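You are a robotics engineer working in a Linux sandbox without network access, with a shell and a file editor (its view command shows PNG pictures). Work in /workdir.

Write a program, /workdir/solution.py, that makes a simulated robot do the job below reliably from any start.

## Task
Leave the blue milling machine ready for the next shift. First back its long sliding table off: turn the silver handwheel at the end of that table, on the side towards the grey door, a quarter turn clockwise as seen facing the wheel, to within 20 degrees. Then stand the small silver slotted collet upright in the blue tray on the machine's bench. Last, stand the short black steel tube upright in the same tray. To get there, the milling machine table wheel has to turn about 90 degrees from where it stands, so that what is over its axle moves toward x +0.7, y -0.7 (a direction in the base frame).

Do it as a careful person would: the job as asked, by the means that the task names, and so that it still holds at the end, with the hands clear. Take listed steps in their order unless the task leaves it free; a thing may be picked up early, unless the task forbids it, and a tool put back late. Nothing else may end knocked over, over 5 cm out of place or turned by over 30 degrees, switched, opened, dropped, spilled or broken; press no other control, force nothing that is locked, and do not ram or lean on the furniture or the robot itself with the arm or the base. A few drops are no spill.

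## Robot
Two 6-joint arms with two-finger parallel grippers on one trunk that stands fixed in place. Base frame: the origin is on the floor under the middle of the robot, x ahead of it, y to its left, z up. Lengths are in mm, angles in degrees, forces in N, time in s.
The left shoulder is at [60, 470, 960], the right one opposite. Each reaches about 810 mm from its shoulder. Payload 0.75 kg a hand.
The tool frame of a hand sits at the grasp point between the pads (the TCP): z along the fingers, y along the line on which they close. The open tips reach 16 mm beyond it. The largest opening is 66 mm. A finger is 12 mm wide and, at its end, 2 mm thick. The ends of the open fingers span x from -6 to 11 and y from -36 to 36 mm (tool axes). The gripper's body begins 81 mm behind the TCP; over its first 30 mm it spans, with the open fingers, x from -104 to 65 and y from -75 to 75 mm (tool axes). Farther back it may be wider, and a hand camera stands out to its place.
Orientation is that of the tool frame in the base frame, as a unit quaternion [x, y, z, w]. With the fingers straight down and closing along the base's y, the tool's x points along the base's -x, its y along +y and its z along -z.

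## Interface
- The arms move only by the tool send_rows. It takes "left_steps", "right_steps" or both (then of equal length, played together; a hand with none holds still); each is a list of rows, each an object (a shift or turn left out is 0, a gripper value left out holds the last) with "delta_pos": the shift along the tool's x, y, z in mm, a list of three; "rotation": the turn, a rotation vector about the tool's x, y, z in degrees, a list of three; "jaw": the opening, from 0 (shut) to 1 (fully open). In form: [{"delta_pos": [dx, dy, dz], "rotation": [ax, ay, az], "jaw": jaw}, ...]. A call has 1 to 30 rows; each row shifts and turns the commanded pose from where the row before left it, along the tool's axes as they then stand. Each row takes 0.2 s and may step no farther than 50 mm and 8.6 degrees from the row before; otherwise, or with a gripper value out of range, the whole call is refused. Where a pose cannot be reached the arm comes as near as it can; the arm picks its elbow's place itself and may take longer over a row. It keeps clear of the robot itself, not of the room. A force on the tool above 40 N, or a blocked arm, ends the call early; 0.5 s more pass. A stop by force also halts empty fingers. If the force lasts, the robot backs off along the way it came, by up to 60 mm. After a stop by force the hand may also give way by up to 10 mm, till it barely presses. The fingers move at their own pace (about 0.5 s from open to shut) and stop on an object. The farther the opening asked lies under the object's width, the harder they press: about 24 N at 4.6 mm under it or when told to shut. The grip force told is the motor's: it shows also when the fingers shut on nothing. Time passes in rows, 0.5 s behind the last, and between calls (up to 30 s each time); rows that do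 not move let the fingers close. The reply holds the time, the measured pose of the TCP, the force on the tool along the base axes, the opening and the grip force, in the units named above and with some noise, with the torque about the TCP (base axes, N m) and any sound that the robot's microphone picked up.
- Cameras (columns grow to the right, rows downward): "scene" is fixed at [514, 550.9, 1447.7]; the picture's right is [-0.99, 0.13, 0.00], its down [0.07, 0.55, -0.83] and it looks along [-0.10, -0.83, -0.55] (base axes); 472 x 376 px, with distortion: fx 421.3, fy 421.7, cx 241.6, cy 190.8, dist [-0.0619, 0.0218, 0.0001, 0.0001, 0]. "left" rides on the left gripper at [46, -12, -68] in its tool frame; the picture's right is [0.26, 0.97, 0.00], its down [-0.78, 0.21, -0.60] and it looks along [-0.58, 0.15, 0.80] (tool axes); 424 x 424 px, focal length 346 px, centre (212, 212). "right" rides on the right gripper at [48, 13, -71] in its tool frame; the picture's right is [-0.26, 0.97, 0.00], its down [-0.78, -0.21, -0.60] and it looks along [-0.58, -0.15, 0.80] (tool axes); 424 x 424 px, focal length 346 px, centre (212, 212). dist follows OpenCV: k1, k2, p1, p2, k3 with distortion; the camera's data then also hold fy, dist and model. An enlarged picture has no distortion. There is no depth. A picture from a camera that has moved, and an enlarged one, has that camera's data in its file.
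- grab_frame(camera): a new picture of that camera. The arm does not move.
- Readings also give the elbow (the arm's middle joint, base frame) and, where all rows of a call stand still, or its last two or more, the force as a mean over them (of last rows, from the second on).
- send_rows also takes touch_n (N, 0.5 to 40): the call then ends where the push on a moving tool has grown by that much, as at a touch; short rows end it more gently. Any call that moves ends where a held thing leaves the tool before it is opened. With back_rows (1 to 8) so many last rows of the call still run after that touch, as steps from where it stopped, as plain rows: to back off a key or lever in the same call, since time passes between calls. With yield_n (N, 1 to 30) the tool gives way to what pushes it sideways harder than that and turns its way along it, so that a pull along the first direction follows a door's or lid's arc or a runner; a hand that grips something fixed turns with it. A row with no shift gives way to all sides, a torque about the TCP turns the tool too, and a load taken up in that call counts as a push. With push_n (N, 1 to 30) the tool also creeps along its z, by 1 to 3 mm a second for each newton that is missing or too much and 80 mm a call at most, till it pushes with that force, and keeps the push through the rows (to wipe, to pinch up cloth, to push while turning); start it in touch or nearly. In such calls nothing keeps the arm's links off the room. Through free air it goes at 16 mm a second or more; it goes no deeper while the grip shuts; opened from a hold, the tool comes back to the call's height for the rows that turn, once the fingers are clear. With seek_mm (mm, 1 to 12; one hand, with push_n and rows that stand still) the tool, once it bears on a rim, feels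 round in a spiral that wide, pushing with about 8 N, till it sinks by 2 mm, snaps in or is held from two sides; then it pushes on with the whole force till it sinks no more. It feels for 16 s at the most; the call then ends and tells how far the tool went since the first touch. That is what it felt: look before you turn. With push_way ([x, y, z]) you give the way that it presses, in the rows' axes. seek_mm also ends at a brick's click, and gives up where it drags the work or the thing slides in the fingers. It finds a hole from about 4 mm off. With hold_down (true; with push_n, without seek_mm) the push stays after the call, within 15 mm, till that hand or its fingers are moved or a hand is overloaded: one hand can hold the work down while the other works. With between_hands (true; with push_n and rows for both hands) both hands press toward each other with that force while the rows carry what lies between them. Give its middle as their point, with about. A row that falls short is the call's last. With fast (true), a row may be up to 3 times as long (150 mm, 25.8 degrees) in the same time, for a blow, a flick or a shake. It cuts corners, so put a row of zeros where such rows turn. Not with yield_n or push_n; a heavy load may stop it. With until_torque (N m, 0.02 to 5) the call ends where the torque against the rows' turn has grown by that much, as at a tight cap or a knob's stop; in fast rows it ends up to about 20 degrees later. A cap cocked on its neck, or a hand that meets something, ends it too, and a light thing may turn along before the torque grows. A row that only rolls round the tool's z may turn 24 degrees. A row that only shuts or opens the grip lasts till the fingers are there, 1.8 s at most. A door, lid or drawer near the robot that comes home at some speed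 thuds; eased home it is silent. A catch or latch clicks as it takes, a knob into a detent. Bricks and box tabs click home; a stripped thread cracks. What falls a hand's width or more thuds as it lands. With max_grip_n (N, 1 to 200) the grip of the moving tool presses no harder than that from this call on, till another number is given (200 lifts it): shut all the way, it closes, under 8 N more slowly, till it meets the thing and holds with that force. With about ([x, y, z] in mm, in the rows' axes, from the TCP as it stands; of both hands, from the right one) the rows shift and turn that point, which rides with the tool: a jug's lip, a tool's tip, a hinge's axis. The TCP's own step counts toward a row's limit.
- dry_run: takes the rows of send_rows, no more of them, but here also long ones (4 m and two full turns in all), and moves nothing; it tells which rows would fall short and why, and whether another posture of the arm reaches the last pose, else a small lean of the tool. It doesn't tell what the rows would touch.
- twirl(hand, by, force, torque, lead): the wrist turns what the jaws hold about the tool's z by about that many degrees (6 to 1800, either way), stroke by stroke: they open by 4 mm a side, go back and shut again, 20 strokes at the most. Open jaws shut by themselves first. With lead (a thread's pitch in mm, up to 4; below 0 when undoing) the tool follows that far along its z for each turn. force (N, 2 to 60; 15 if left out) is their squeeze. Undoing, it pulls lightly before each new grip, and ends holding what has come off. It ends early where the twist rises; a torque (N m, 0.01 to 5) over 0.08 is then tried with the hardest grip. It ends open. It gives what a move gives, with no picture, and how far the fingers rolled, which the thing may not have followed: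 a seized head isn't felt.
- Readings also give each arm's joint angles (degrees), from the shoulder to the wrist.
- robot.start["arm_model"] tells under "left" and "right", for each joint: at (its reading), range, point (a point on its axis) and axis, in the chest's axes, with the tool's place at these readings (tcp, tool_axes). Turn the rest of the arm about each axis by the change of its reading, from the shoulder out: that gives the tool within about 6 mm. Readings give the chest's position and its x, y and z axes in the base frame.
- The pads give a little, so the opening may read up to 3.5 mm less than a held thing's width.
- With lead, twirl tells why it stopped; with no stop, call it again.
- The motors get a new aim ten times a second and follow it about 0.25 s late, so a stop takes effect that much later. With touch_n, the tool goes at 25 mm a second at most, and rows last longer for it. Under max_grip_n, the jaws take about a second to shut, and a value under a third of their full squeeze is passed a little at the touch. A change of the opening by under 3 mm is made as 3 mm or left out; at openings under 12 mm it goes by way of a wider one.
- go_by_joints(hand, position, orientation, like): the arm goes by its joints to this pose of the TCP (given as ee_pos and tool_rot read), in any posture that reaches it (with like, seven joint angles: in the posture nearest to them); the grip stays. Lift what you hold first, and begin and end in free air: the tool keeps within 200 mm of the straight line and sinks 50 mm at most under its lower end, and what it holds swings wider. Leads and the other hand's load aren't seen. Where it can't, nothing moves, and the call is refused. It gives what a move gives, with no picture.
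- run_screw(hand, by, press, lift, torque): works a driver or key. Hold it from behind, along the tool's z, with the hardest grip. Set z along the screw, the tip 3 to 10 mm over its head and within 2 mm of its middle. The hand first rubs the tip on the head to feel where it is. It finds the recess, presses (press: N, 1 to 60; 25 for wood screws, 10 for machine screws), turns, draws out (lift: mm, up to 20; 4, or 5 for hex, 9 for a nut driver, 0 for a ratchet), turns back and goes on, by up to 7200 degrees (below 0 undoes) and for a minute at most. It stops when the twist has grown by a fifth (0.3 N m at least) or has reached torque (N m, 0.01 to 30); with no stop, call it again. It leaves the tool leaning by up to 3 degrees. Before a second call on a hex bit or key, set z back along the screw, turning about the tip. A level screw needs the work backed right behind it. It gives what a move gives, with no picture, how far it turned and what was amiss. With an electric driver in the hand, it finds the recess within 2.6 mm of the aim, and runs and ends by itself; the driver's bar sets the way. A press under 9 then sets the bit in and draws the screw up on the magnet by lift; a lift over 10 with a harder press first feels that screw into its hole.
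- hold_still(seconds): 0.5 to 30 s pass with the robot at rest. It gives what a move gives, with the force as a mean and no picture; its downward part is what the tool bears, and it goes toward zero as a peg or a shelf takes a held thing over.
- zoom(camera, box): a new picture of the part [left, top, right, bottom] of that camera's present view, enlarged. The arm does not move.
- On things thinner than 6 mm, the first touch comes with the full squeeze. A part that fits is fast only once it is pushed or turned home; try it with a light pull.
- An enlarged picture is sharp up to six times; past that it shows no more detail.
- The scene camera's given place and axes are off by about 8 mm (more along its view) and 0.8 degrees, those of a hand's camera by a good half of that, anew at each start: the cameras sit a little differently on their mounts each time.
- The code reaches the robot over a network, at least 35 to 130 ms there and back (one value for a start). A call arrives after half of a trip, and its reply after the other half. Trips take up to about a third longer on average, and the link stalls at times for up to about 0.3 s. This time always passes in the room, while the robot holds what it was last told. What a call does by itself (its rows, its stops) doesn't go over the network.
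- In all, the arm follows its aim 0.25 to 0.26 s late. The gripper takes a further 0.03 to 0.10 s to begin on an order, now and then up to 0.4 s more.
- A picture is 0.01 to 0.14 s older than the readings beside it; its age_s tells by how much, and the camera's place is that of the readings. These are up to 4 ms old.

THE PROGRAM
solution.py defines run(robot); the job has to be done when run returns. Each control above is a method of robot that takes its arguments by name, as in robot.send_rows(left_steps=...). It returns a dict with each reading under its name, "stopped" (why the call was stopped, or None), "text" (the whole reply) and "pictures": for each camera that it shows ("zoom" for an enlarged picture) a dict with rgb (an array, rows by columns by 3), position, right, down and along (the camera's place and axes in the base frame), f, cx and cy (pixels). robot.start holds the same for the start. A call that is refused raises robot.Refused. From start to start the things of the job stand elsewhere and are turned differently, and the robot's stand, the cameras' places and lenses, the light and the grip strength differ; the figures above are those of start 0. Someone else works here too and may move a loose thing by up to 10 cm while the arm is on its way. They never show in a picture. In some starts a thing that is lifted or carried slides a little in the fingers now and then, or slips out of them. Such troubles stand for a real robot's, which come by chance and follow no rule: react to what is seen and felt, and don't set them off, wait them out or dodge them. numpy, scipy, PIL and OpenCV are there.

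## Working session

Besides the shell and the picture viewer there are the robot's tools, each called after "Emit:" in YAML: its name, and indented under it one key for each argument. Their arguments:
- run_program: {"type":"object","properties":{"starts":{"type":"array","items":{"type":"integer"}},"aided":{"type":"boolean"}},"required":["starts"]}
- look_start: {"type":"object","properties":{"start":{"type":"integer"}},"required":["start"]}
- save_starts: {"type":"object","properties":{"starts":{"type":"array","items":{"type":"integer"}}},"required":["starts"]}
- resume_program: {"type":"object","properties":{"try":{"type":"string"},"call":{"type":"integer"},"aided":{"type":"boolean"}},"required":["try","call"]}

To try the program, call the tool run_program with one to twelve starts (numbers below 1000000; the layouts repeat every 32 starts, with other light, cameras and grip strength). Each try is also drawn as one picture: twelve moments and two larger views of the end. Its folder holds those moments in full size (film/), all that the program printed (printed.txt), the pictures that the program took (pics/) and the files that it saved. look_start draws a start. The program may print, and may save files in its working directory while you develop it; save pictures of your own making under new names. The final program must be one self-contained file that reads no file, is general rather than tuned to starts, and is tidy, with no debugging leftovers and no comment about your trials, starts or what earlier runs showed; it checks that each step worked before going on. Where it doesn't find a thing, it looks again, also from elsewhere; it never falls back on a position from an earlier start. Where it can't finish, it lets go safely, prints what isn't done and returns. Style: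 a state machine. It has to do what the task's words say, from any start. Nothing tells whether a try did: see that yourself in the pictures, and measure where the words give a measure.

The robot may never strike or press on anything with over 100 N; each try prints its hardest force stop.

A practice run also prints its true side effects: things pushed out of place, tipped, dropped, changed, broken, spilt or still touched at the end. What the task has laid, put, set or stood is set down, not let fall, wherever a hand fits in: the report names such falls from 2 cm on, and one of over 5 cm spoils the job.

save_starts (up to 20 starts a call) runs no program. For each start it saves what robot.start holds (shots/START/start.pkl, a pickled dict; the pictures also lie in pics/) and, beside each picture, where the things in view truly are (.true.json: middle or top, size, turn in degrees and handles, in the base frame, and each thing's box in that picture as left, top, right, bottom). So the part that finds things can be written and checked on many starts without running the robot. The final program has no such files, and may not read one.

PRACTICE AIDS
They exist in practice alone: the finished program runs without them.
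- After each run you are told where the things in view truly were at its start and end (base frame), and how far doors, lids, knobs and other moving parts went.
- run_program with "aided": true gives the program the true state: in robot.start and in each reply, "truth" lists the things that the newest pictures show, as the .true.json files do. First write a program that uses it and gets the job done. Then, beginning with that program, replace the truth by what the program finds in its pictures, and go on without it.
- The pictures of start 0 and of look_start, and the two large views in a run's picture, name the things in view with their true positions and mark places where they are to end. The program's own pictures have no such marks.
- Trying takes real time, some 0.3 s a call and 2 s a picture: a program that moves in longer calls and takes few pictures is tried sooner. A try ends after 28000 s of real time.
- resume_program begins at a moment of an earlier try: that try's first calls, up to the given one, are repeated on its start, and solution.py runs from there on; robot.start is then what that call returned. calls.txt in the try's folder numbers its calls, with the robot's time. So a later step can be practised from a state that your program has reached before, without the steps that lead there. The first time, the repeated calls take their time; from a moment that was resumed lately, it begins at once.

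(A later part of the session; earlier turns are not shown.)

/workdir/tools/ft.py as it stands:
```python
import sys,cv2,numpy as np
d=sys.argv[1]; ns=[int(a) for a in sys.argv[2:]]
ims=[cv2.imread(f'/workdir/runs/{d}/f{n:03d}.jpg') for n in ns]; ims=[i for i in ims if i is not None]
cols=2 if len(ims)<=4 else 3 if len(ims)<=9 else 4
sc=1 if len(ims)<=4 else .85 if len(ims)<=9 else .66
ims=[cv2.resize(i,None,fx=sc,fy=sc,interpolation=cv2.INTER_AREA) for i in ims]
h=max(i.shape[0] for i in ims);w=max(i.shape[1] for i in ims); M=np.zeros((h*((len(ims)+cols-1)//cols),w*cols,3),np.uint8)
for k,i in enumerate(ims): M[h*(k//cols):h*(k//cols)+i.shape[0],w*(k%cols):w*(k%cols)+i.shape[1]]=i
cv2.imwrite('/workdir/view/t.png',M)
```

```bash
cd /workdir/runs/014_start9; cat printed.txt; sed -n 1,110p log.txt | cut -c1-230
```

```text
GRIP_CRANK: no arm can hold the crank through its turn
Done: the wheel is turned by 91 degrees, and the collet and the tube stand in the tray.
end: setbacks 1 cpu 33 {'tube': array([ 634., -119.,  884.]), 'collet': array([ 572., -137.,  872.])}
PARK cpu 0 err [0. 0. 0.] [0. 0. 0.] mount 0.00
      t 2.3 r 8 at [ 231.8 -337.2 1107.2] q [ 39. 106.  96.  -1.  98.   1.] lead [-0.1  0.5  0.3 -0.1  0.3 -0.5] F [12.  7.  7.] 66.0 0.1 [-0.0] 
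      t 6.0 l 14 at [ 161.2  279.9 1107.6] q [-61. 107.  96.  -1.  98.   1.] lead [-0.1 -0.  -0.1 -0.1  0.   0.1] F [  5. -10.  10.] 66.0 0.0 [-0.0] 
FIND_MILL cpu 1 err [0. 0. 0.] [0. 0. 0.] mount 0.76
  mill [ 807.  -141.9    0. ] -0.7253557902873576
READ_WHEEL cpu 8 err [0. 0. 0.] [0. 0. 0.] mount 0.76
      t 19.2 r 26 at [ 693.8 -257.1 1072.2] q [ 11.  45.  46.  41.  41. -50.] lead [-0.2 -0.3 -0.3  0.5 -0.5 -1. ] F [-25.  -4.  -5.] 66.0 0.1 [-0.0] 
    #1 track model 0.37/0.20 at [ 815.9 -147.3 1050. ] moved [ 8.8 -5.4  0. ] [0. 0. 0.] hand [-1.1  0.7 -7.3] [ 0.1  1.2 -0.9]
    #2 crank 0.67 -89.3
GRIP_CRANK cpu 9 err [6.5 1.3 3.4] [0.3 0.8 1.1] mount 0.76
  SETBACK no arm can hold the crank through its turn
RECOVER cpu 9 err [6.5 1.3 3.4] [0.3 0.8 1.1] mount 0.76
READ_WHEEL cpu 9 err [6.5 1.3 3.4] [0.3 0.8 1.1] mount 0.76
      t 21.6 r 3 at [ 700.2 -260.3 1072.8] q [ 10.  44.  43.  43.  43. -52.] lead [-0.1 -0.5 -0.9 -0.4  0.3  0.2] F [-28.  -4.  -7.] 66.0 0.1 [-0.0] 
    #3 track model 0.45/0.18 at [ 814.2 -154.4 1050. ] moved [-1.6 -7.2  0. ] [0. 0. 0.] hand [ 0.2  0.9 -1.5] [ 0.7  0.8 -2. ]
    #4 crank 0.76 -122.8
GRIP_CRANK cpu 10 err [7.4 1.8 4.8] [1.5 1.  3.1] mount 0.76
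      t 27.1 r 19 at [ 728.8 -226.1 1030.4] q [ 24.  41.  55. -77.  14. -10.] lead [ 0.3 -0.4  0.7 -2.5 -0.3  2.2] F [1. 2. 4.] 66.0 0.1 [-0.0] 
    #5 track model 0.56/0.81 at [ 811.8 -153.2 1050. ] moved [-2.5  1.3  0. ] [0. 0. 0.] hand [ 1.6 -0.8 -0.2] [ 0.8  1.2 -1.5]
      t 28.9 r 3 at [ 725.5 -217.6 1028.4] q [ 27.  40.  54. -83.  20.  -4.] lead [ 0.2 -0.1  0.1 -2.1  0.1  1.7] F [-16.  -9.   3.] 66.0 0.1 [-0.0] 
      t 30.4 r 5 at [ 756.7 -215.1 1016.9] q [ 26.  32.  42. -70.  20. -19.] lead [-0.1 -0.4 -0.6 -0.9  0.1  0.7] F [-20. -12.   3.] 66.0 0.0 [-0.0] 
    #6 track model 0.54/0.65 at [ 811.7 -153.5 1050. ] moved [-0.1 -0.3  0. ] [0. 0. 0.] hand [ 0.2  0.8 -0.7] [-0.1 -0.2 -0.4]
      t 32.3 r 4 at [ 782.7 -214.3 1011.4] q [ 25.  25.  28. -54.  22. -36.] lead [-0.2  0.1  0.3 -1.1 -0.5  0.9] F [-22. -14.   4.] 66.0 0.0 [-0.0] 
      t 36.8 r 3 at [ 784.  -214.9 1012.9] q [ 24.  24.  28. -54.  21. -35.] lead [-0.1  0.4  0.8 -1.  -0.4  0.6] F [-10.  -7.   5.] 17.6 10.3 [-0.1] 
TURN_CRANK cpu 11 err [7.7 2.2 6.6] [0.6 2.7 4.5] mount 0.85
      t 38.7 r 4 at [ 778.4 -214.9 1017.2] q [ 26.  25.  27. -55.  26. -34.] lead [ 0.5  3.   0.5 -0.5  0.2  0.6] F [32. 14. -7.] 17.6 10.0 [8.3] 
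      t 40.1 r 4 at [ 773.2 -215.1 1022.7] q [ 26.  25.  26. -54.  30. -35.] lead [ 0.5  3.2  0.7 -1.4 -0.4  1.3] F [ 3. -1. -9.] 17.4 10.3 [18.6] 
      t 41.4 r 4 at [ 769.5 -215.4 1029.4] q [ 27.  25.  25. -55.  32. -35.] lead [ 0.5  3.3  0.7 -1.4 -0.3  1.2] F [ 7.  1. -8.] 17.6 10.6 [28.3] 
      t 42.4 r 2 at [ 769.5 -215.4 1029.3] q [ 27.  25.  25. -55.  32. -34.] lead [-0.1  1.   0.5 -0.8 -0.6  0.3] F [-4. -2.  0.] 17.6 11.2 [28.7] 
      t 43.9 r 3 at [ 769.7 -215.6 1029.8] q [ 27.  25.  25. -55.  32. -34.] lead [-0.1  0.9  0.5 -0.8 -0.5  0.3] F [-10.  -5.  -1.] 65.6 0.0 [28.7] 
      t 46.3 r 9 at [ 708.6 -212.1 1039.3] q [ 30.  41.  52. -74.  31. -12.] lead [ 0.2  2.5  0.6 -0.9 -0.1  0.6] F [25. 14. -2.] 65.6 0.0 [28.7] 
READ_WHEEL cpu 11 err [7.7 2.2 6.6] [0.6 2.7 4.5] mount 0.85
      t 50.5 r 18 at [ 697.4 -268.9 1069.3] q [  9.  46.  48.  46.  40. -59.] lead [-0.1  2.5 -0.1  0.4 -0.  -0.4] F [-0.  1. -8.] 65.6 0.1 [28.7] 
    #7 track model 0.41/0.18 at [ 812.  -154.5 1050. ] moved [ 0.3 -1.1  0. ] [0. 0. 0.] hand [-0.   0.1  2.6] [ 0.  -1.5  0.9]
    #8 crank 0.83 -153.8
GRIP_CRANK cpu 12 err [5.4 2.2 5.4] [0.4 1.5 3.2] mount 0.85
      t 55.5 r 17 at [ 709.6 -223.7 1055.9] q [ 25.  46.  56. -51.  17. -34.] lead [ 0.   0.1  0.8 -0.5 -0.7  0.3] F [3. 1. 4.] 65.6 0.1 [28.7] 
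    #9 track model 0.59/0.93 at [ 811.4 -153.3 1050. ] moved [-0.6  1.2  0. ] [0. 0. 0.] hand [ 0.4 -0.8 -0.5] [-0.3  0.6 -1.2]
      t 57.2 r 3 at [ 708.5 -218.4 1054.4] q [ 27.  45.  54. -59.  21. -27.] lead [ 0.1 -0.1  0.1 -1.8 -0.3  1.6] F [-17. -12.   1.] 65.6 0.2 [28.7] 
      t 58.9 r 6 at [ 740.6 -214.4 1039.2] q [ 26.  37.  43. -50.  22. -37.] lead [-0.2 -0.3 -0.4 -0.8  0.1  0.3] F [-22. -12.  -0.] 65.6 0.0 [28.7] 
    #10 track model 0.60/0.76 at [ 811.5 -153.1 1050. ] moved [0.1 0.2 0. ] [0. 0. 0.] hand [-0.2 -0.6  0.7] [ 0.7  0.9 -0.1]
      t 60.9 r 5 at [ 765.  -213.9 1029.8] q [ 25.  30.  32. -45.  24. -43.] lead [-0.2 -0.3 -0.4 -0.7 -0.3  0.1] F [-24. -14.   0.] 65.6 0.0 [28.7] 
      t 65.2 r 3 at [ 767.2 -215.9 1031.2] q [ 25.  29.  31. -44.  24. -45.] lead [ 0.1  0.1  0.3 -1.2 -0.2  1.3] F [-7. -3.  2.] 18.0 9.6 [28.3] 
TURN_CRANK cpu 13 err [6.7 1.9 5.3] [-1.   2.5  4.2] mount 0.85
      t 66.8 r 5 at [ 765.6 -216.  1033.9] q [ 25.  29.  31. -44.  26. -45.] lead [ 0.3  3.4 -0.1 -1.7  0.2  0.8] F [ 21.   9. -10.] 18.0 10.6 [31.7] 
      t 68.2 r 4 at [ 764.5 -216.  1041.1] q [ 25.  30.  30. -43.  27. -46.] lead [ 0.3  3.6  0.3 -2.  -0.4  1.1] F [ 13.   4. -10.] 17.4 9.7 [41.7] 
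      t 69.6 r 4 at [ 763.7 -216.  1046.6] q [ 25.  30.  29. -44.  28. -47.] lead [ 0.1  3.6 -0.2 -1.2 -0.7  0.2] F [  0.  -1. -14.] 17.4 10.0 [48.9] 
      t 71.4 r 4 at [ 764.  -215.9 1054. ] q [ 25.  30.  28. -44.  28. -47.] lead [ 0.1  3.4 -0.3 -1.2 -0.5  0.1] F [  4.   2. -10.] 17.6 10.5 [57.8] 
      t 72.5 r 2 at [ 764.5 -215.7 1052.2] q [ 26.  30.  29. -45.  28. -46.] lead [-0.1  1.  -0.3  0.4  0.  -0.7] F [ 1. -0. -2.] 17.4 10.2 [56.6] 
      t 74.0 r 3 at [ 763.7 -215.4 1050.4] q [ 26.  30.  28. -44.  28. -47.] lead [-0.1  1.  -0.2 -0.8 -0.5  0.3] F [-10.  -8.  -5.] 66.0 0.1 [56.4] 
      t 76.4 r 9 at [ 704.7 -218.3 1069. ] q [ 28.  46.  54. -62.  24. -27.] lead [ 0.3  2.5  0.5 -1.1  0.   0.7] F [23. 14.  0.] 66.0 0.0 [56.4] 
READ_WHEEL cpu 13 err [6.7 1.9 5.3] [-1.   2.5  4.2] mount 0.85
      t 80.6 r 18 at [ 695.7 -268.2 1073.3] q [ 10.  47.  49.  45.  38. -58.] lead [ 0.   2.3 -0.5 -0.  -0.1 -0.1] F [ 1.  2. -8.] 66.0 0.1 [56.4] 
    #11 track model 0.40/0.18 at [ 811.4 -153.  1050. ] moved [-0.1  0.2  0. ] [0. 0. 0.] hand [ 0.  -0.   0.2] [ 0.1 -1.7 -0.1]
    #12 crank 0.78 -180.6
SURVEY cpu 14 err [6.6 1.8 5.2] [-0.4  1.2  3.3] mount 0.85
      t 87.1 r 26 at [ 231.3 -337.3 1105.3] q [ 39. 106.  95.  -1.  98.  -2.] lead [-0.1  0.7  0.3 -0.1  0.2 -0.2] F [10.  5.  6.] 66.0 0.0 [56.4] 
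    #13 search tray_edges 0.81/1.00 (array([ 613.2, -129.2,  849.5]), array([-0.,  0.,  1.]))
    #14 search collet_edges 0.47/1.00 (array([ 380.4, -126.9,  867.3]), array([ 0., -0.,  1.]))
    #15 search tube_edges 0.71/1.00 (array([376.5, -16.6, 881.1]), array([ 0., -0.,  1.]))
    #16 search collet_edges 0.78/1.00 (array([ 380.9, -127.7,  868.1]), array([0., 0., 1.]))
PLAN cpu 18 err [6.6 1.8 5.2] [-0.4  1.2  3.3] mount 0.85
  plan 1.7 right lean 25 [[ 53.   61.4  94.1 -25.3  38.6  50.2]] [[ 35.2  37.   51.  -11.7  51.8  22.2]]
APPROACH cpu 19 err [6.6 1.8 5.2] [-0.4  1.2  3.3] mount 0.85
      t 95.8 r 16 at [ 344.1 -136.4  975.2] q [49. 62. 71. -1. 79. 19.] lead [ 0.2 -0.6 -0.5  0.2 -0.2  0.3] F [-10. -14.  -3.] 66.0 0.1 [56.4] 
    #17 track collet_edges 0.74/1.00 at [ 370.3 -125.   867. ] moved [-9.8  1.6  0. ] [0.  0.  0.6] hand [ 5.2 -0.9  1.2] [-1.8  1.1 -0.4]
GRASP cpu 19 err [ 2.5 -1.5  4.1] [0.6 3.  3.7] mount 0.85
      t 98.6 r 9 at [ 342.8 -130.3  943.9] q [ 60.  71.  95. -28.  50.  61.] lead [ 0.2  1.7  0.6 -0.  -0.5 -0. ] F [ 9. 14.  0.] 66.0 0.0 [56.4] 
      t 100.0 r 3 at [ 342.6 -130.4  944. ] q [ 60.  71.  95. -28.  50.  61.] lead [ 0.1  1.6  0.6 -0.1 -0.5  0.1] F [ 6. 10. -2.] 46.0 0.0 [56.4] 
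    #18 track collet_edges 0.81/1.00 at [ 369.8 -124.7  867. ] moved [-0.5  0.4  0. ] [ 0.   0.  -0.1] hand [ 0.5 -0.4  0.1] [-0.6 -1.9 -0.1]
      t 102.2 r 6 at [ 356.5 -126.5  910.1] q [ 57.  66.  95. -26.  45.  59.] lead [-0.2 -0.5 -0.1  0.2 -1.  -0.3] F [ -9. -11.   2.] 46.0 0.1 [56.4] 
    #19 track collet_edges 0.83/1.00 at [ 370.2 -124.7  867. ] moved [ 0.4 -0.   0. ] [0. 0. 0.] hand [-1.5  0.1  0.9] [-0.  -0.1  0. ]
      t 104.2 r 5 at [ 371.5 -125.3  879.9] q [ 55.  61.  95. -27.  40.  60.] lead [-0.  -0.6 -0.2 -0.3 -0.7  0.3] F [ -8. -10.   3.] 46.0 0.1 [56.4] 
    #20 track collet_edges 0.83/1.00 at [ 370.4 -124.8  867. ] moved [ 0.2 -0.1  0. ] [0.  0.  0.1] hand [-0.8  0.2  1. ] [-0.2 -0.2 -0. ]
      t 106.0 r 3 at [ 371.5 -124.4  880.7] q [ 55.  61.  95. -27.  40.  60.] lead [-0.  -0.5 -0.1 -0.1 -0.6  0.2] F [-6. -7.  2.] 22.0 33.1 [56.4] 
      t 107.9 r 7 at [ 371.5 -125.3  922. ] q [ 55.  65.  91. -24.  47.  56.] lead [-0.   2.  -0.3  0.4 -0.3 -0.6] F [  1.  -0. -11.] 22.0 33.1 [56.4] 
CARRY cpu 21 err [ 3.2 -1.2  1.7] [1.7 1.  3.3] mount 0.85
    #21 track collet_edges 0.88/0.79 at [ 371.2 -125.4  908.5] moved [-0.1  0.2  0.4] [ 0.  -0.3 -0.2] hand [ 0. -0. -0.] [0. 0. 0.]
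      t 112.0 r 15 at [ 568.2 -136.2  937.1] q [36. 41. 49. -8. 58. 19.] lead [-0.2  0.   0.1  0.1 -1.1 -0.3] F [-20. -13.  -2.] 21.8 33.0 [56.4] 
SET_DOWN cpu 21 err [ 3.2 -1.2  1.7] [1.7 1.  3.3] mount 0.85
    #22 track tray_edges 0.79/0.95 at [ 602.9 -126.8  849.7] moved [-0.6  0.5 -0.3] [ 0.   0.  -0.1] hand [0. 0. 0.] [0. 0. 0.]
    #23 track collet_edges 0.85/0.78 at [ 567.2 -136.4  923.9] moved [-0.4 -0.3  0.1] [-1.2 -0.3 -3. ] hand [ 0.  0. -0.] [0. 0. 0.]
    #24 track tray_edges 0.76/0.27 at [ 604.6 -127.8  850. ] moved [ 1.1 -0.5  0. ] [0. 0. 0.] hand [-1.1  0.5 -2.2] [ 0.9  0.6 -1.6]
      t 114.2 r 4 at [ 570.9 -137.   913.4] q [35. 41. 52. -7. 53. 17.] lead [-0.1  0.   1.  -0.3 -1.   0.1] F [3. 3. 6.] 21.8 32.5 [56.4] 
    #25 track collet_edges 0.84/0.78 at [ 570.  -137.1  899.9] moved [-0. -0.  0.] [-0.1 -0.   0. ] hand [ 0.  0. -0.] [0. 0. 0.]
    #26 track tray_edges 0.71/0.22 at [ 605.1 -127.7  850. ] moved [0.6 0.1 0. ] [0. 0. 0.] hand [-2.3 -0.4  0.6] [ 0.2 -0.3 -0.3]
      t 116.1 r 4 at [ 570.7 -137.7  893. ] q [35. 39. 53. -8. 50. 18.] lead [-0.2 -0.   0.9 -0.4 -1.1  0. ] F [0. 1. 5.] 21.8 33.1 [56.4] 
    #27 track collet_edges 0.81/0.78 at [ 570.  -137.8  879.5] moved [-0.1 -0.   0.1] [ 0.1 -0.   0. ] hand [ 0.  0. -0.] [0. 0. 0.]
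    #28 track tray_edges 0.53/0.14 at [ 604.9 -127.7  850. ] moved [-0.2 -0.   0. ] [0. 0. 0.] hand [1.4 0.1 0.4] [-0.2  0.5  0.3]
      t 117.8 r 4 at [ 573.4 -137.5  886.1] q [35. 39. 55. -8. 48. 18.] lead [ 0.1 -0.   1.2 -0.4 -0.8  0.3] F [11.  7. 10.] 21.8 33.0 [56.4] 
      t 119.0 r 3 at [ 574.2 -136.7  885.7] q [35. 39. 55. -9. 47. 19.] lead [ 0.  -0.3  1.3 -0.1 -0.8 -0. ] F [10.  7. 12.] 21.8 33.0 [56.4] 
RELEASE cpu 23 err [ 5.3 -0.3  2. ] [1.5 1.6 5.1] mount 0.85
    #29 track collet_edges 0.83/0.79 at [ 573.2 -136.8  872.6] moved [-0.2 -0.1  0.1] [-0.3  0.7 -0.1] hand [ 0.  0. -0.] [0. 0. 0.]
    #30 track tray_edges 0.62/0.15 at [ 605.3 -127.8  850. ] moved [ 0.3 -0.1  0. ] [0. 0. 0.] hand [-2.4  0.5 -1.5] [ 0.3 -1.   0.1]
      t 120.3 r 2 at [ 571.8 -136.1  884.6] q [35. 39. 55. -9. 47. 19.] lead [-0.1  1.1  0.5  0.  -0.7 -0.3] F [-3. -2. -2.] 21.8 32.6 [56.4] 
      t 121.7 r 3 at [ 571.5 -135.7  884.9] q [35. 39. 55. -9. 47. 19.] lead [-0.1  1.1  0.5 -0.3 -0.8 -0.2] F [ 2.  2. -0.] 37.6 0.1 [56.4] 
      t 124.0 r 9 at [ 543.3 -146.4  940.1] q [36. 48. 60. -9. 51. 19.] lead [ 0.1  2.2  0.4  0.2 -0.1 -0.1] F [21. 14. -2.] 37.6 0.0 [56.4] 
      t 125.4 r 3 at [ 542.3 -147.   939.9] q [36. 48. 60. -9. 52. 19.] lead [ 0.1  2.1  0.4 -0.  -0.4  0.1] F [12.  8. -4.] 65.8 0.1 [56.4] 
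CHECK cpu 23 err [7.9 1.  2.3] [1.4 0.5 5. ] mount 0.85
    #31 track tray_edges 0.70/0.69 at [ 605.2 -127.2  850. ] moved [-0.1  0.5  0. ] [0. 0. 0.] hand [ 0.2 -1.   0.7] [0.  0.5 0.1]
    #32 track collet_edges 0.81/1.00 at [ 570.5 -136.2  871.5] moved [-0.5 -0.4  0. ] [-0.  -0.  -2.2] hand [ 0.8  0.8 -1.9] [-0.1  0.9  0.3]
SURVEY cpu 24 err [7.7 0.5 3.8] [0.8 2.  4.8] mount 0.85
      t 130.7 r 21 at [ 232.  -335.2 1104. ] q [ 37. 106.  95.   1.  96.  -5.] lead [-0.   0.7  0.3  0.2  0.6 -0.5] F [10.  6.  7.] 65.8 0.0 [56.4] 
    #33 search tray_edges 0.82/1.00 (array([ 605.5, -127.1,  849.5]), array([-0.,  0.,  1.]))
    #34 search tube_edges 0.72/1.00 (array([368.1, -15.1, 881.1]), array([ 0., -0.,  1.]))
PLAN cpu 27 err [7.7 0.5 3.8] [0.8 2.  4.8] mount 0.85
  plan 2.2 right lean 35 [[ 52.9  55.1  84.4  20.3  26.1 -33.9]] [[33.4 34.1 46.2 -8.4 41.7 10.2]]
APPROACH cpu 28 err [7.7 0.5 3.8] [0.8 2.  4.8] mount 0.85
      t 138.9 r 18 at [338.3 -60.6 978.1] q [ 55.  58.  65.   3.  71. -17.] lead [ 0.  -0.3 -0.3  0.4 -0.3 -0.3] F [-11. -17.  -3.] 65.8 0.1 [56.4] 
    #35 track tube_edges 0.70/1.00 at [366.  -18.1 880. ] moved [-1.2 -4.4  0. ] [ 0.   0.  -0.8] hand [0.6 2.3 0.5] [-0.9  0.8  0.3]
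```

```bash
cd /workdir; python tools/ft.py 014_start9 1 2 3 4 7 8 11 12 5
```

```text
(no output)
```

View /workdir/view/t.png

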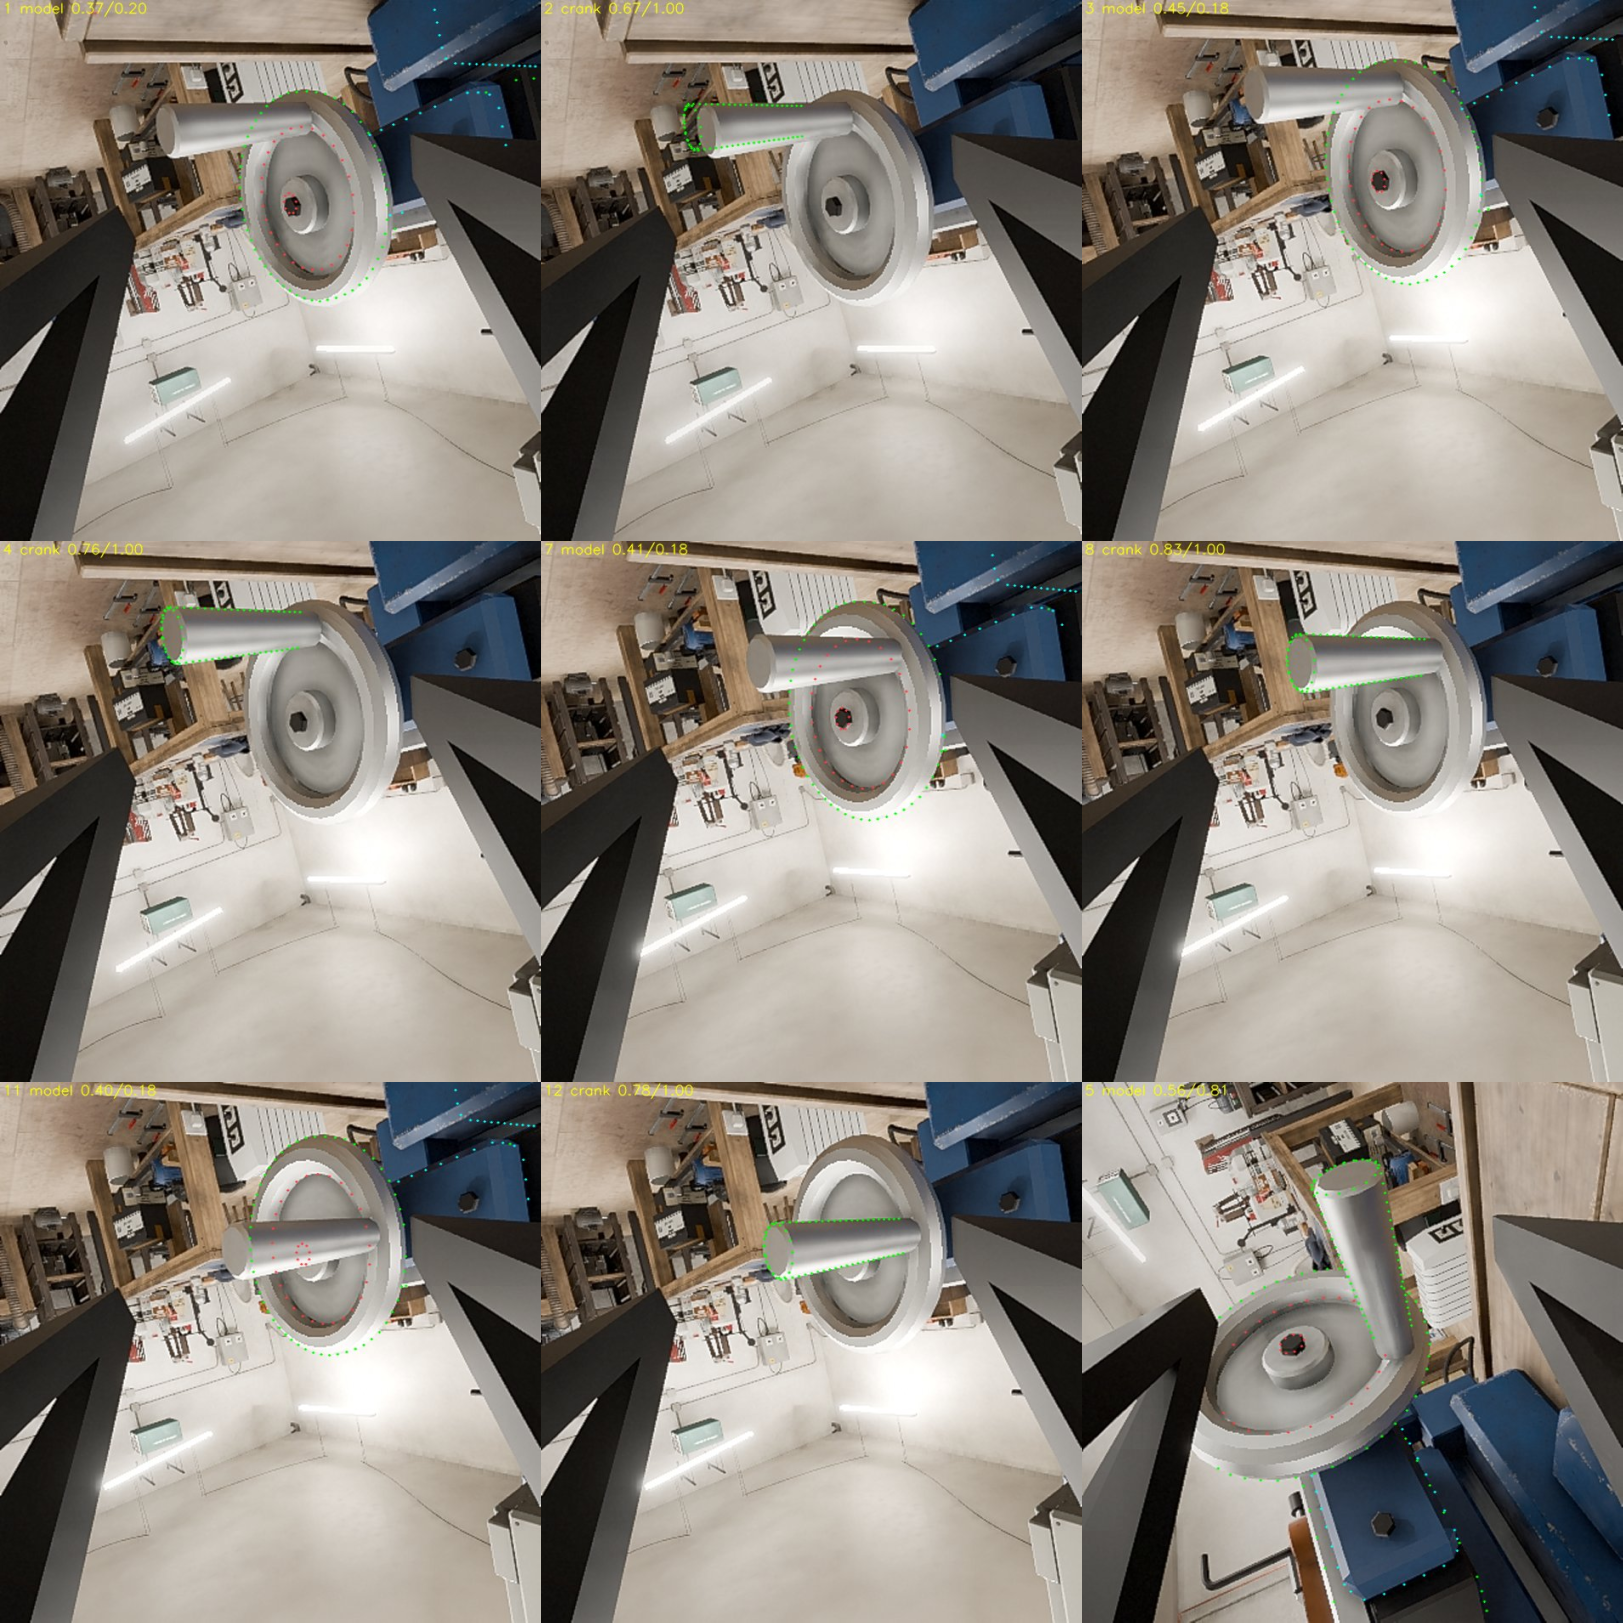

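```bash
cd /workdir/runs/014_start30; cat printed.txt; grep -v '^      t' log.txt | sed -n 1,125p | cut -c1-170
```

```text
GRIP_CRANK: the wheel is not where it was
SET_DOWN: the tray is not where it was
SET_DOWN: the tray is not where it was
SET_DOWN: the tray is not where it was
SET_DOWN: the tray is not where it was
  stop: 219.2 stopped in row 4 (right hand): the force on the tool passed its limit  [ 28.  21.  28.  46.  34. -55.]
SET_DOWN: the tray is not where it was
SET_DOWN: the tray is not where it was
SET_DOWN: the tray is not where it was
SET_DOWN: the tray is not where it was
SET_DOWN: the tray is not where it was
SET_DOWN: the tray is not where it was
Not done: ['tube']
end: setbacks 11 cpu 66 {'tube': array([678., -54., 914.]), 'collet': array([623., -36., 872.])}
PARK cpu 0 err [0. 0. 0.] [0. 0. 0.] mount 0.00
FIND_MILL cpu 0 err [0. 0. 0.] [0. 0. 0.] mount 0.87
  mill [ 809.8 -145.3    0. ] 0.8907651863306305
READ_WHEEL cpu 9 err [0. 0. 0.] [0. 0. 0.] mount 0.87
    #1 track model 0.41/0.17 at [ 809.1 -141.3 1050. ] moved [-0.7  4.   0. ] [0. 0. 0.] hand [ 0.1 -0.5  2.5] [ 3.9  0.3 -0.6]
    #2 crank 0.71 -123.4
GRIP_CRANK cpu 10 err [-2.  -0.4 -1.5] [-1.  -2.3  3. ] mount 0.87
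    #3 track model 0.25/0.80 at [ 805.  -143.1 1050. ] moved [-4.1 -1.9  0. ] [0. 0. 0.] hand [ 2.6  1.2 -3. ] [-1.3  0.9 -1.1]
  SETBACK the wheel is not where it was
RECOVER cpu 10 err [-2.  -0.4 -1.5] [-1.  -2.3  3. ] mount 0.87
READ_WHEEL cpu 10 err [-2.  -0.4 -1.5] [-1.  -2.3  3. ] mount 0.87
    #4 track model 0.37/0.18 at [ 808.9 -140.8 1050. ] moved [-0.2  0.4  0. ] [0. 0. 0.] hand [ 0.  -0.1 -2. ] [0.4 0.1 0.1]
    #5 crank 0.70 -121.5
GRIP_CRANK cpu 11 err [-0.4 -0.4 -0.5] [-1.3 -2.6  3.3] mount 0.87
    #6 track model 0.49/0.79 at [ 803.7 -131.  1050. ] moved [-5.2  9.9  0. ] [0. 0. 0.] hand [ 3.3 -6.3 -4.7] [ 1.4 -0.  -3.8]
    #7 track model 0.47/0.71 at [ 804.2 -131.3 1050. ] moved [ 0.5 -0.3  0. ] [0. 0. 0.] hand [-1.3  0.8 -1.3] [ 0.1 -1.3 -0.1]
TURN_CRANK cpu 12 err [5.1 5.2 2.2] [0.3 0.9 5.4] mount 0.87
READ_WHEEL cpu 12 err [5.1 5.2 2.2] [0.3 0.9 5.4] mount 0.87
    #8 track model 0.40/0.19 at [ 804.6 -140.9 1050. ] moved [ 0.4 -9.6  0. ] [0. 0. 0.] hand [-0.   1.2  7.4] [ 1.2 -3.5  1.1]
    #9 crank 0.63 -177.2
GRIP_CRANK cpu 13 err [-1.9  5.6 -0.8] [ 0.2 -2.5  3.5] mount 0.87
    #10 track model 0.50/0.90 at [ 802.3 -132.3 1050. ] moved [-2.3  8.6  0. ] [0. 0. 0.] hand [ 1.5 -5.5 -3.9] [ 0.2 -0.  -4. ]
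    #11 track model 0.55/0.90 at [ 802.5 -133.4 1050. ] moved [ 0.2 -1.   0. ] [0. 0. 0.] hand [-0.5  2.7  1.1] [ 0.1 -0.8  1.6]
TURN_CRANK cpu 14 err [0.9 8.2 1.1] [ 1.  -0.2  4.2] mount 0.87
READ_WHEEL cpu 14 err [0.9 8.2 1.1] [ 1.  -0.2  4.2] mount 0.87
    #12 track model 0.46/0.20 at [ 805.3 -136.4 1050. ] moved [ 2.7 -3.   0. ] [0. 0. 0.] hand [-0.3  0.4  3.2] [ 1.8 -2.3  1.7]
    #13 crank 0.65 -217.1
SURVEY cpu 15 err [-1.9  8.5 -0.5] [-0.3 -3.1  3.1] mount 0.87
    #14 search tray_edges 0.54/1.00 (array([653.4, -49.4, 849.9]), array([-0.,  0.,  1.]))
    #15 search collet_edges 0.35/1.00 (array([ 337.5, -149.5,  867.1]), array([-0., -0.,  1.]))
    #16 search tube_edges 0.55/1.00 (array([324.7,  25.2, 879.8]), array([-0., -0.,  1.]))
    #17 search collet_edges 0.72/1.00 (array([ 337.3, -149.6,  867.5]), array([-0.,  0.,  1.]))
PLAN cpu 19 err [-1.9  8.5 -0.5] [-0.3 -3.1  3.1] mount 0.87
  plan 10.7 right lean 40 [[30.3 51.1 85.5 41.5 77.  50.4]] [[ 31.3  25.3  36.4  29.   43.5 133.2]]
APPROACH cpu 22 err [-1.9  8.5 -0.5] [-0.3 -3.1  3.1] mount 0.87
    #18 track collet_edges 0.79/1.00 at [ 347.2 -148.7  867. ] moved [10.   0.6  0. ] [ 0.  0. -2.] hand [-5.3 -0.3  3.6] [1.8 2.  0.2]
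GRASP cpu 23 err [ 4.4  7.5 -0.7] [-1.5 -0.9  2.2] mount 0.87
    #19 track collet_edges 0.70/1.00 at [ 346.3 -149.2  867. ] moved [-0.9 -0.5  0. ] [0.  0.  0.3] hand [1.  0.6 6.5] [ 1.3  0.4 -0.3]
    #20 track collet_edges 0.75/1.00 at [ 345.7 -148.9  867. ] moved [-0.6  0.3  0. ] [0.  0.  0.5] hand [ 2.6 -1.3 -1.3] [ 1.3  0.8 -0.1]
    #21 track collet_edges 0.76/1.00 at [ 345.4 -148.8  867. ] moved [-0.3  0.1  0. ] [ 0.  0. -0.] hand [ 1.1 -0.5  0.2] [-0.7  0.3 -0. ]
CARRY cpu 24 err [ 4.5  9.7 -7.5] [-2.1  1.5  2.2] mount 0.87
    #22 track collet_edges 0.80/0.79 at [ 345.1 -149.1  910.6] moved [ 0.7 -0.5  1.3] [-2.2 -0.8  0.5] hand [-0.  0.  0.] [0. 0. 0.]
SET_DOWN cpu 24 err [ 4.5  9.7 -7.5] [-2.1  1.5  2.2] mount 0.87
    #23 track tray_edges 0.55/0.79 at [661.9 -47.5 850.2] moved [0.3 1.4 0.2] [ 0.   0.  -0.8] hand [-0. -0.  0.] [0. 0. 0.]
    #24 track collet_edges 0.83/0.77 at [625.4 -51.2 922.1] moved [ 0.8 -0.   0.5] [ 0.2 -2.5 -0.5] hand [0. 0. 0.] [0. 0. 0.]
    #25 track tray_edges 0.39/0.32 at [664.5 -51.7 850. ] moved [ 2.9 -2.8  0. ] [0. 0. 0.] hand [-2.9  2.8  1.4] [1.5 1.  1.2]
  SETBACK the tray is not where it was
RECOVER cpu 25 err [ 4.5  9.7 -7.5] [-2.1  1.5  2.2] mount 0.87
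SURVEY cpu 25 err [ 4.5  9.7 -7.5] [-2.1  1.5  2.2] mount 0.87
    #26 search tray_edges 0.56/0.79 (array([662. , -46.4, 850. ]), array([-0., -0.,  1.]))
    #27 search tube_edges 0.56/1.00 (array([332.6,  25.8, 879.8]), array([-0., -0.,  1.]))
CARRY cpu 28 err [ 4.5  9.7 -7.5] [-2.1  1.5  2.2] mount 0.87
    #28 track collet_edges 0.82/0.78 at [625.5 -50.9 922.1] moved [ 0.  -0.   0.1] [ 0.1 -0.2 -0.1] hand [0. 0. 0.] [0. 0. 0.]
SET_DOWN cpu 28 err [ 4.5  9.7 -7.5] [-2.1  1.5  2.2] mount 0.87
    #29 track tray_edges 0.54/0.85 at [661.9 -46.2 850.1] moved [-0.1  0.3  0.1] [ 0.   0.  -0.4] hand [-0. -0.  0.] [0. 0. 0.]
    #30 track collet_edges 0.81/0.78 at [624.5 -46.5 925.3] moved [ 0.1  0.  -0.1] [-0.  -0.2 -0.1] hand [0. 0. 0.] [0. 0. 0.]
    #31 track tray_edges 0.59/0.32 at [662.8 -51.3 850. ] moved [ 0.8 -4.9  0. ] [0. 0. 0.] hand [-0.8  4.9 -0.2] [2.9 1.6 2.4]
    #32 track collet_edges 0.79/0.78 at [626.3 -52.1 905.4] moved [-0.2 -0.1  0.2] [-0.   0.5  0.3] hand [0. 0. 0.] [0. 0. 0.]
    #33 track tray_edges 0.52/0.26 at [662.7 -51.3 850. ] moved [-0.1  0.1  0. ] [0. 0. 0.] hand [ 0.3 -0.3 -5.9] [0.2 1.9 0.4]
    #34 track collet_edges 0.84/0.79 at [624.1 -51.4 878.1] moved [-0.6 -0.   0. ] [-0.1  2.1  0.4] hand [0. 0. 0.] [0. 0. 0.]
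    #35 track tray_edges 0.48/0.23 at [662.7 -51.  850. ] moved [-0.1  0.3  0. ] [0. 0. 0.] hand [ 0.4 -1.8  3.2] [1.3 0.4 0.1]
RELEASE cpu 30 err [ 4.5  8.2 -3.5] [4.1 2.6 3.6] mount 0.87
    #36 track collet_edges 0.84/0.78 at [627.9 -49.3 878.1] moved [ 0.4  0.1 -0.1] [ 0.3 -1.4 -0.3] hand [0. 0. 0.] [0. 0. 0.]
    #37 track tray_edges 0.57/0.18 at [662.3 -51.2 850. ] moved [-0.3 -0.2  0. ] [0. 0. 0.] hand [ 2.3  1.2 -2.5] [-0.7 -0.1 -0.9]
CHECK cpu 30 err [4.7 9.1 0. ] [3.2 2.1 3.9] mount 0.87
    #38 track tray_edges 0.61/0.51 at [661.3 -51.  850. ] moved [-1.   0.1  0. ] [0. 0. 0.] hand [ 1.8 -0.2  2. ] [-1.7  0.6  0.1]
    #39 track collet_edges 0.78/1.00 at [629.2 -49.2 871.5] moved [-0.2 -1.   0. ] [-0.  -0.  -0.2] hand [ 0.4  1.8 -8.5] [0.1 0.  0.2]
SURVEY cpu 31 err [2.3 9.1 6.6] [3.  0.5 3.2] mount 0.87
    #40 search tray_edges 0.56/1.00 (array([659.6, -53.6, 849.9]), array([-0.,  0.,  1.]))
    #41 search tube_edges 0.55/1.00 (array([331.9,  20.2, 879.8]), array([-0., -0.,  1.]))
PLAN cpu 34 err [2.3 9.1 6.6] [3.  0.5 3.2] mount 0.87
  plan 7.7 right lean 60 [[ 79.6  36.7  65.1 -65.   73.2 112.2]] [[ 27.   22.4  36.2  48.2  25.3 -57.7]]
APPROACH cpu 36 err [2.3 9.1 6.6] [3.  0.5 3.2] mount 0.87
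    #42 track tube_edges 0.65/1.00 at [333.3  27.1 880. ] moved [1.4 7.  0. ] [0.  0.  0.5] hand [-0.7 -3.7  6.9] [ 2.9  2.8 -1.2]
GRASP cpu 37 err [ 0.8  5.7 -0.3] [0.7 3.1 5.4] mount 0.87
    #43 track tube_edges 0.78/0.73 at [330.2  31.9 880. ] moved [-3.1  4.7  0. ] [ 0.   0.  -1.2] hand [ 3.5 -5.4 -4. ] [-3.4 -0.  -1.2]
    #44 track tube_edges 0.79/0.79 at [329.8  32.2 880. ] moved [-0.4  0.4  0. ] [0.  0.  0.1] hand [ 1.6 -1.4 -0.3] [ 0.3  0.8 -0.2]
    #45 track tube_edges 0.74/0.84 at [329.7  32.4 880. ] moved [-0.1  0.1  0. ] [0.  0.  0.8] hand [ 0.3 -0.6  0.6] [-0.6 -0.6 -0.1]
CARRY cpu 38 err [ 1.7 -0.8  7.1] [3.6 2.8 2.9] mount 0.87
    #46 track tube_edges 0.71/0.56 at [327.   31.  917.7] moved [-2.3  0.9  0.2] [-0.8 -1.6 -1.8] hand [-0.  0. -0.] [0. 0. 0.]
SET_DOWN cpu 39 err [ 1.7 -0.8  7.1] [3.6 2.8 2.9] mount 0.87
    #47 track tray_edges 0.56/0.58 at [657.7 -41.  850. ] moved [0.2 0.4 0. ] [ 0.   0.  -0.4] hand [ 0. -0.  0.] [0. 0. 0.]
    #48 track tube_edges 0.62/0.53 at [681.9 -55.3 940.1] moved [ 0.3 -0.1  0. ] [-0.2  1.1 -2.5] hand [-0. -0. -0.] [0. 0. 0.]
    #49 track tray_edges 0.07/0.08 at [657.7 -42.  850. ] moved [ 0.3 -0.6  0. ] [0. 0. 0.] hand [-0.3  0.6  0.4] [0.4 0.1 0.1]
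  SETBACK the tray is not where it was
RECOVER cpu 39 err [ 1.7 -0.8  7.1] [3.6 2.8 2.9] mount 0.87
SURVEY cpu 39 err [ 1.7 -0.8  7.1] [3.6 2.8 2.9] mount 0.87
    #50 search tray_edges 0.60/0.53 (array([657.7, -40.3, 850. ]), array([-0.,  0.,  1.]))
CARRY cpu 41 err [ 1.7 -0.8  7.1] [3.6 2.8 2.9] mount 0.87
    #51 track tube_edges 0.64/0.54 at [682.2 -54.9 940.3] moved [0.  0.1 0. ] [-0.  -0.2  0.1] hand [-0. -0. -0.] [0. 0. 0.]
SET_DOWN cpu 41 err [ 1.7 -0.8  7.1] [3.6 2.8 2.9] mount 0.87
    #52 track tray_edges 0.57/0.58 at [657.7 -40.2 850. ] moved [ 0.1  0.1 -0. ] [0. 0. 0.] hand [ 0. -0.  0.] [0. 0. 0.]
    #53 track tube_edges 0.65/0.53 at [683.2 -54.  940.5] moved [0.9 0.9 0.5] [ 1.  -0.5  0.4] hand [-0. -0. -0.] [0. 0. 0.]
    #54 track tray_edges 0.01/0.07 at [657.  -40.2 850. ] moved [-0.7  0.2  0. ] [0. 0. 0.] hand [ 0.7 -0.2  1.1] [-0.1 -0.4 -0. ]
  SETBACK the tray is not where it was
RECOVER cpu 42 err [ 1.7 -0.8  7.1] [3.6 2.8 2.9] mount 0.87
SURVEY cpu 42 err [ 1.7 -0.8  7.1] [3.6 2.8 2.9] mount 0.87
    #55 search tray_edges 0.61/0.53 (array([657.8, -40.3, 850. ]), array([-0., -0.,  1.]))
CARRY cpu 44 err [ 1.7 -0.8  7.1] [3.6 2.8 2.9] mount 0.87
    #56 track tube_edges 0.63/0.55 at [683.9 -52.8 940.9] moved [0.6 1.  0.3] [-4.7  3.2 -6.5] hand [-0. -0. -0.] [0. 0. 0.]
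SET_DOWN cpu 44 err [ 1.7 -0.8  7.1] [3.6 2.8 2.9] mount 0.87
    #57 track tray_edges 0.55/0.53 at [657.7 -40.2 850. ] moved [-0.1  0.2 -0. ] [ 0.   0.  -0.1] hand [ 0. -0.  0.] [0. 0. 0.]
    #58 track tube_edges 0.57/0.54 at [683.6 -45.9 937.6] moved [-0.4 -0.9  0.2] [ 3.1 -1.4 -2.2] hand [-0. -0. -0.] [0. 0. 0.]
    #59 track tray_edges 0.13/0.18 at [660.6 -38.4 850. ] moved [2.8 2.  0. ] [0. 0. 0.] hand [ -2.8  -2.  -13.5] [-2.4  2.5  0.2]
  SETBACK the tray is not where it was
RECOVER cpu 45 err [ 1.7 -0.8  7.1] [3.6 2.8 2.9] mount 0.87
SURVEY cpu 45 err [ 1.7 -0.8  7.1] [3.6 2.8 2.9] mount 0.87
    #60 search tray_edges 0.59/0.48 (array([657.9, -40.1, 850. ]), array([-0.,  0.,  1.]))
CARRY cpu 47 err [ 1.7 -0.8  7.1] [3.6 2.8 2.9] mount 0.87
    #61 track tube_edges 0.55/0.56 at [683.1 -46.7 938.1] moved [-0.7 -0.7  0.3] [ 1.4 -1.7  1.3] hand [-0. -0. -0.] [0. 0. 0.]
SET_DOWN cpu 47 err [ 1.7 -0.8  7.1] [3.6 2.8 2.9] mount 0.87
    #62 track tray_edges 0.56/0.53 at [657.7 -40.5 849.9] moved [-0.2 -0.4 -0.1] [0. 0. 0.] hand [ 0. -0.  0.] [0. 0. 0.]
    #63 track tube_edges 0.62/0.52 at [683.5 -57.1 933.2] moved [-0.5 -0.8 -1.5] [-0.6  1.1 -0.5] hand [-0. -0. -0.] [0. 0. 0.]
    #64 track tray_edges 0.47/0.07 at [655.4 -39.1 850. ] moved [-2.5  1.   0. ] [0. 0. 0.] hand [ 2.5 -1.   3.8] [ 1.1 -2.  -1. ]
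    #65 track tube_edges 0.56/0.58 at [680.3 -51.2 914.1] moved [1.6 1.8 0.9] [-1.9  1.3  6.2] hand [-0. -0. -0.] [0. 0. 0.]
    #66 track tray_edges 0.37/0.17 at [655.  -38.7 850. ] moved [-0.4  0.4  0. ] [0. 0. 0.] hand [ 1.4 -1.5  1.6] [ 1.6 -0.4 -1.3]
  SETBACK the tray is not where it was
RECOVER cpu 48 err [-1.9 -3.5  5.9] [5.  0.7 2.7] mount 0.87
SURVEY cpu 48 err [-1.9 -3.5  5.9] [5.  0.7 2.7] mount 0.87
    #67 search tray_edges 0.53/0.49 (array([655.2, -40.7, 850. ]), array([-0.,  0.,  1.]))
CARRY cpu 51 err [-1.9 -3.5  5.9] [5.  0.7 2.7] mount 0.87
    #68 track tube_edges 0.61/0.54 at [679.9 -51.3 913.2] moved [-0.1 -0.4 -0.1] [ 2.3 -1.7 -2.2] hand [-0. -0. -0.] [0. 0. 0.]
SET_DOWN cpu 51 err [-1.9 -3.5  5.9] [5.  0.7 2.7] mount 0.87
    #69 track tray_edges 0.55/0.56 at [655.2 -40.1 850. ] moved [0.  0.5 0. ] [ 0.   0.  -0.2] hand [ 0. -0.  0.] [0. 0. 0.]
    #70 track tube_edges 0.77/0.56 at [679.5 -56.4 932.5] moved [-0.2 -0.2 -0.1] [ 0.4 -0.3 10.2] hand [-0. -0. -0.] [0. 0. 0.]
```

```bash
cd /workdir; python tools/ft.py 014_start30 1 3 6 14 25 31 49 59 66
```

```text
(no output)
```

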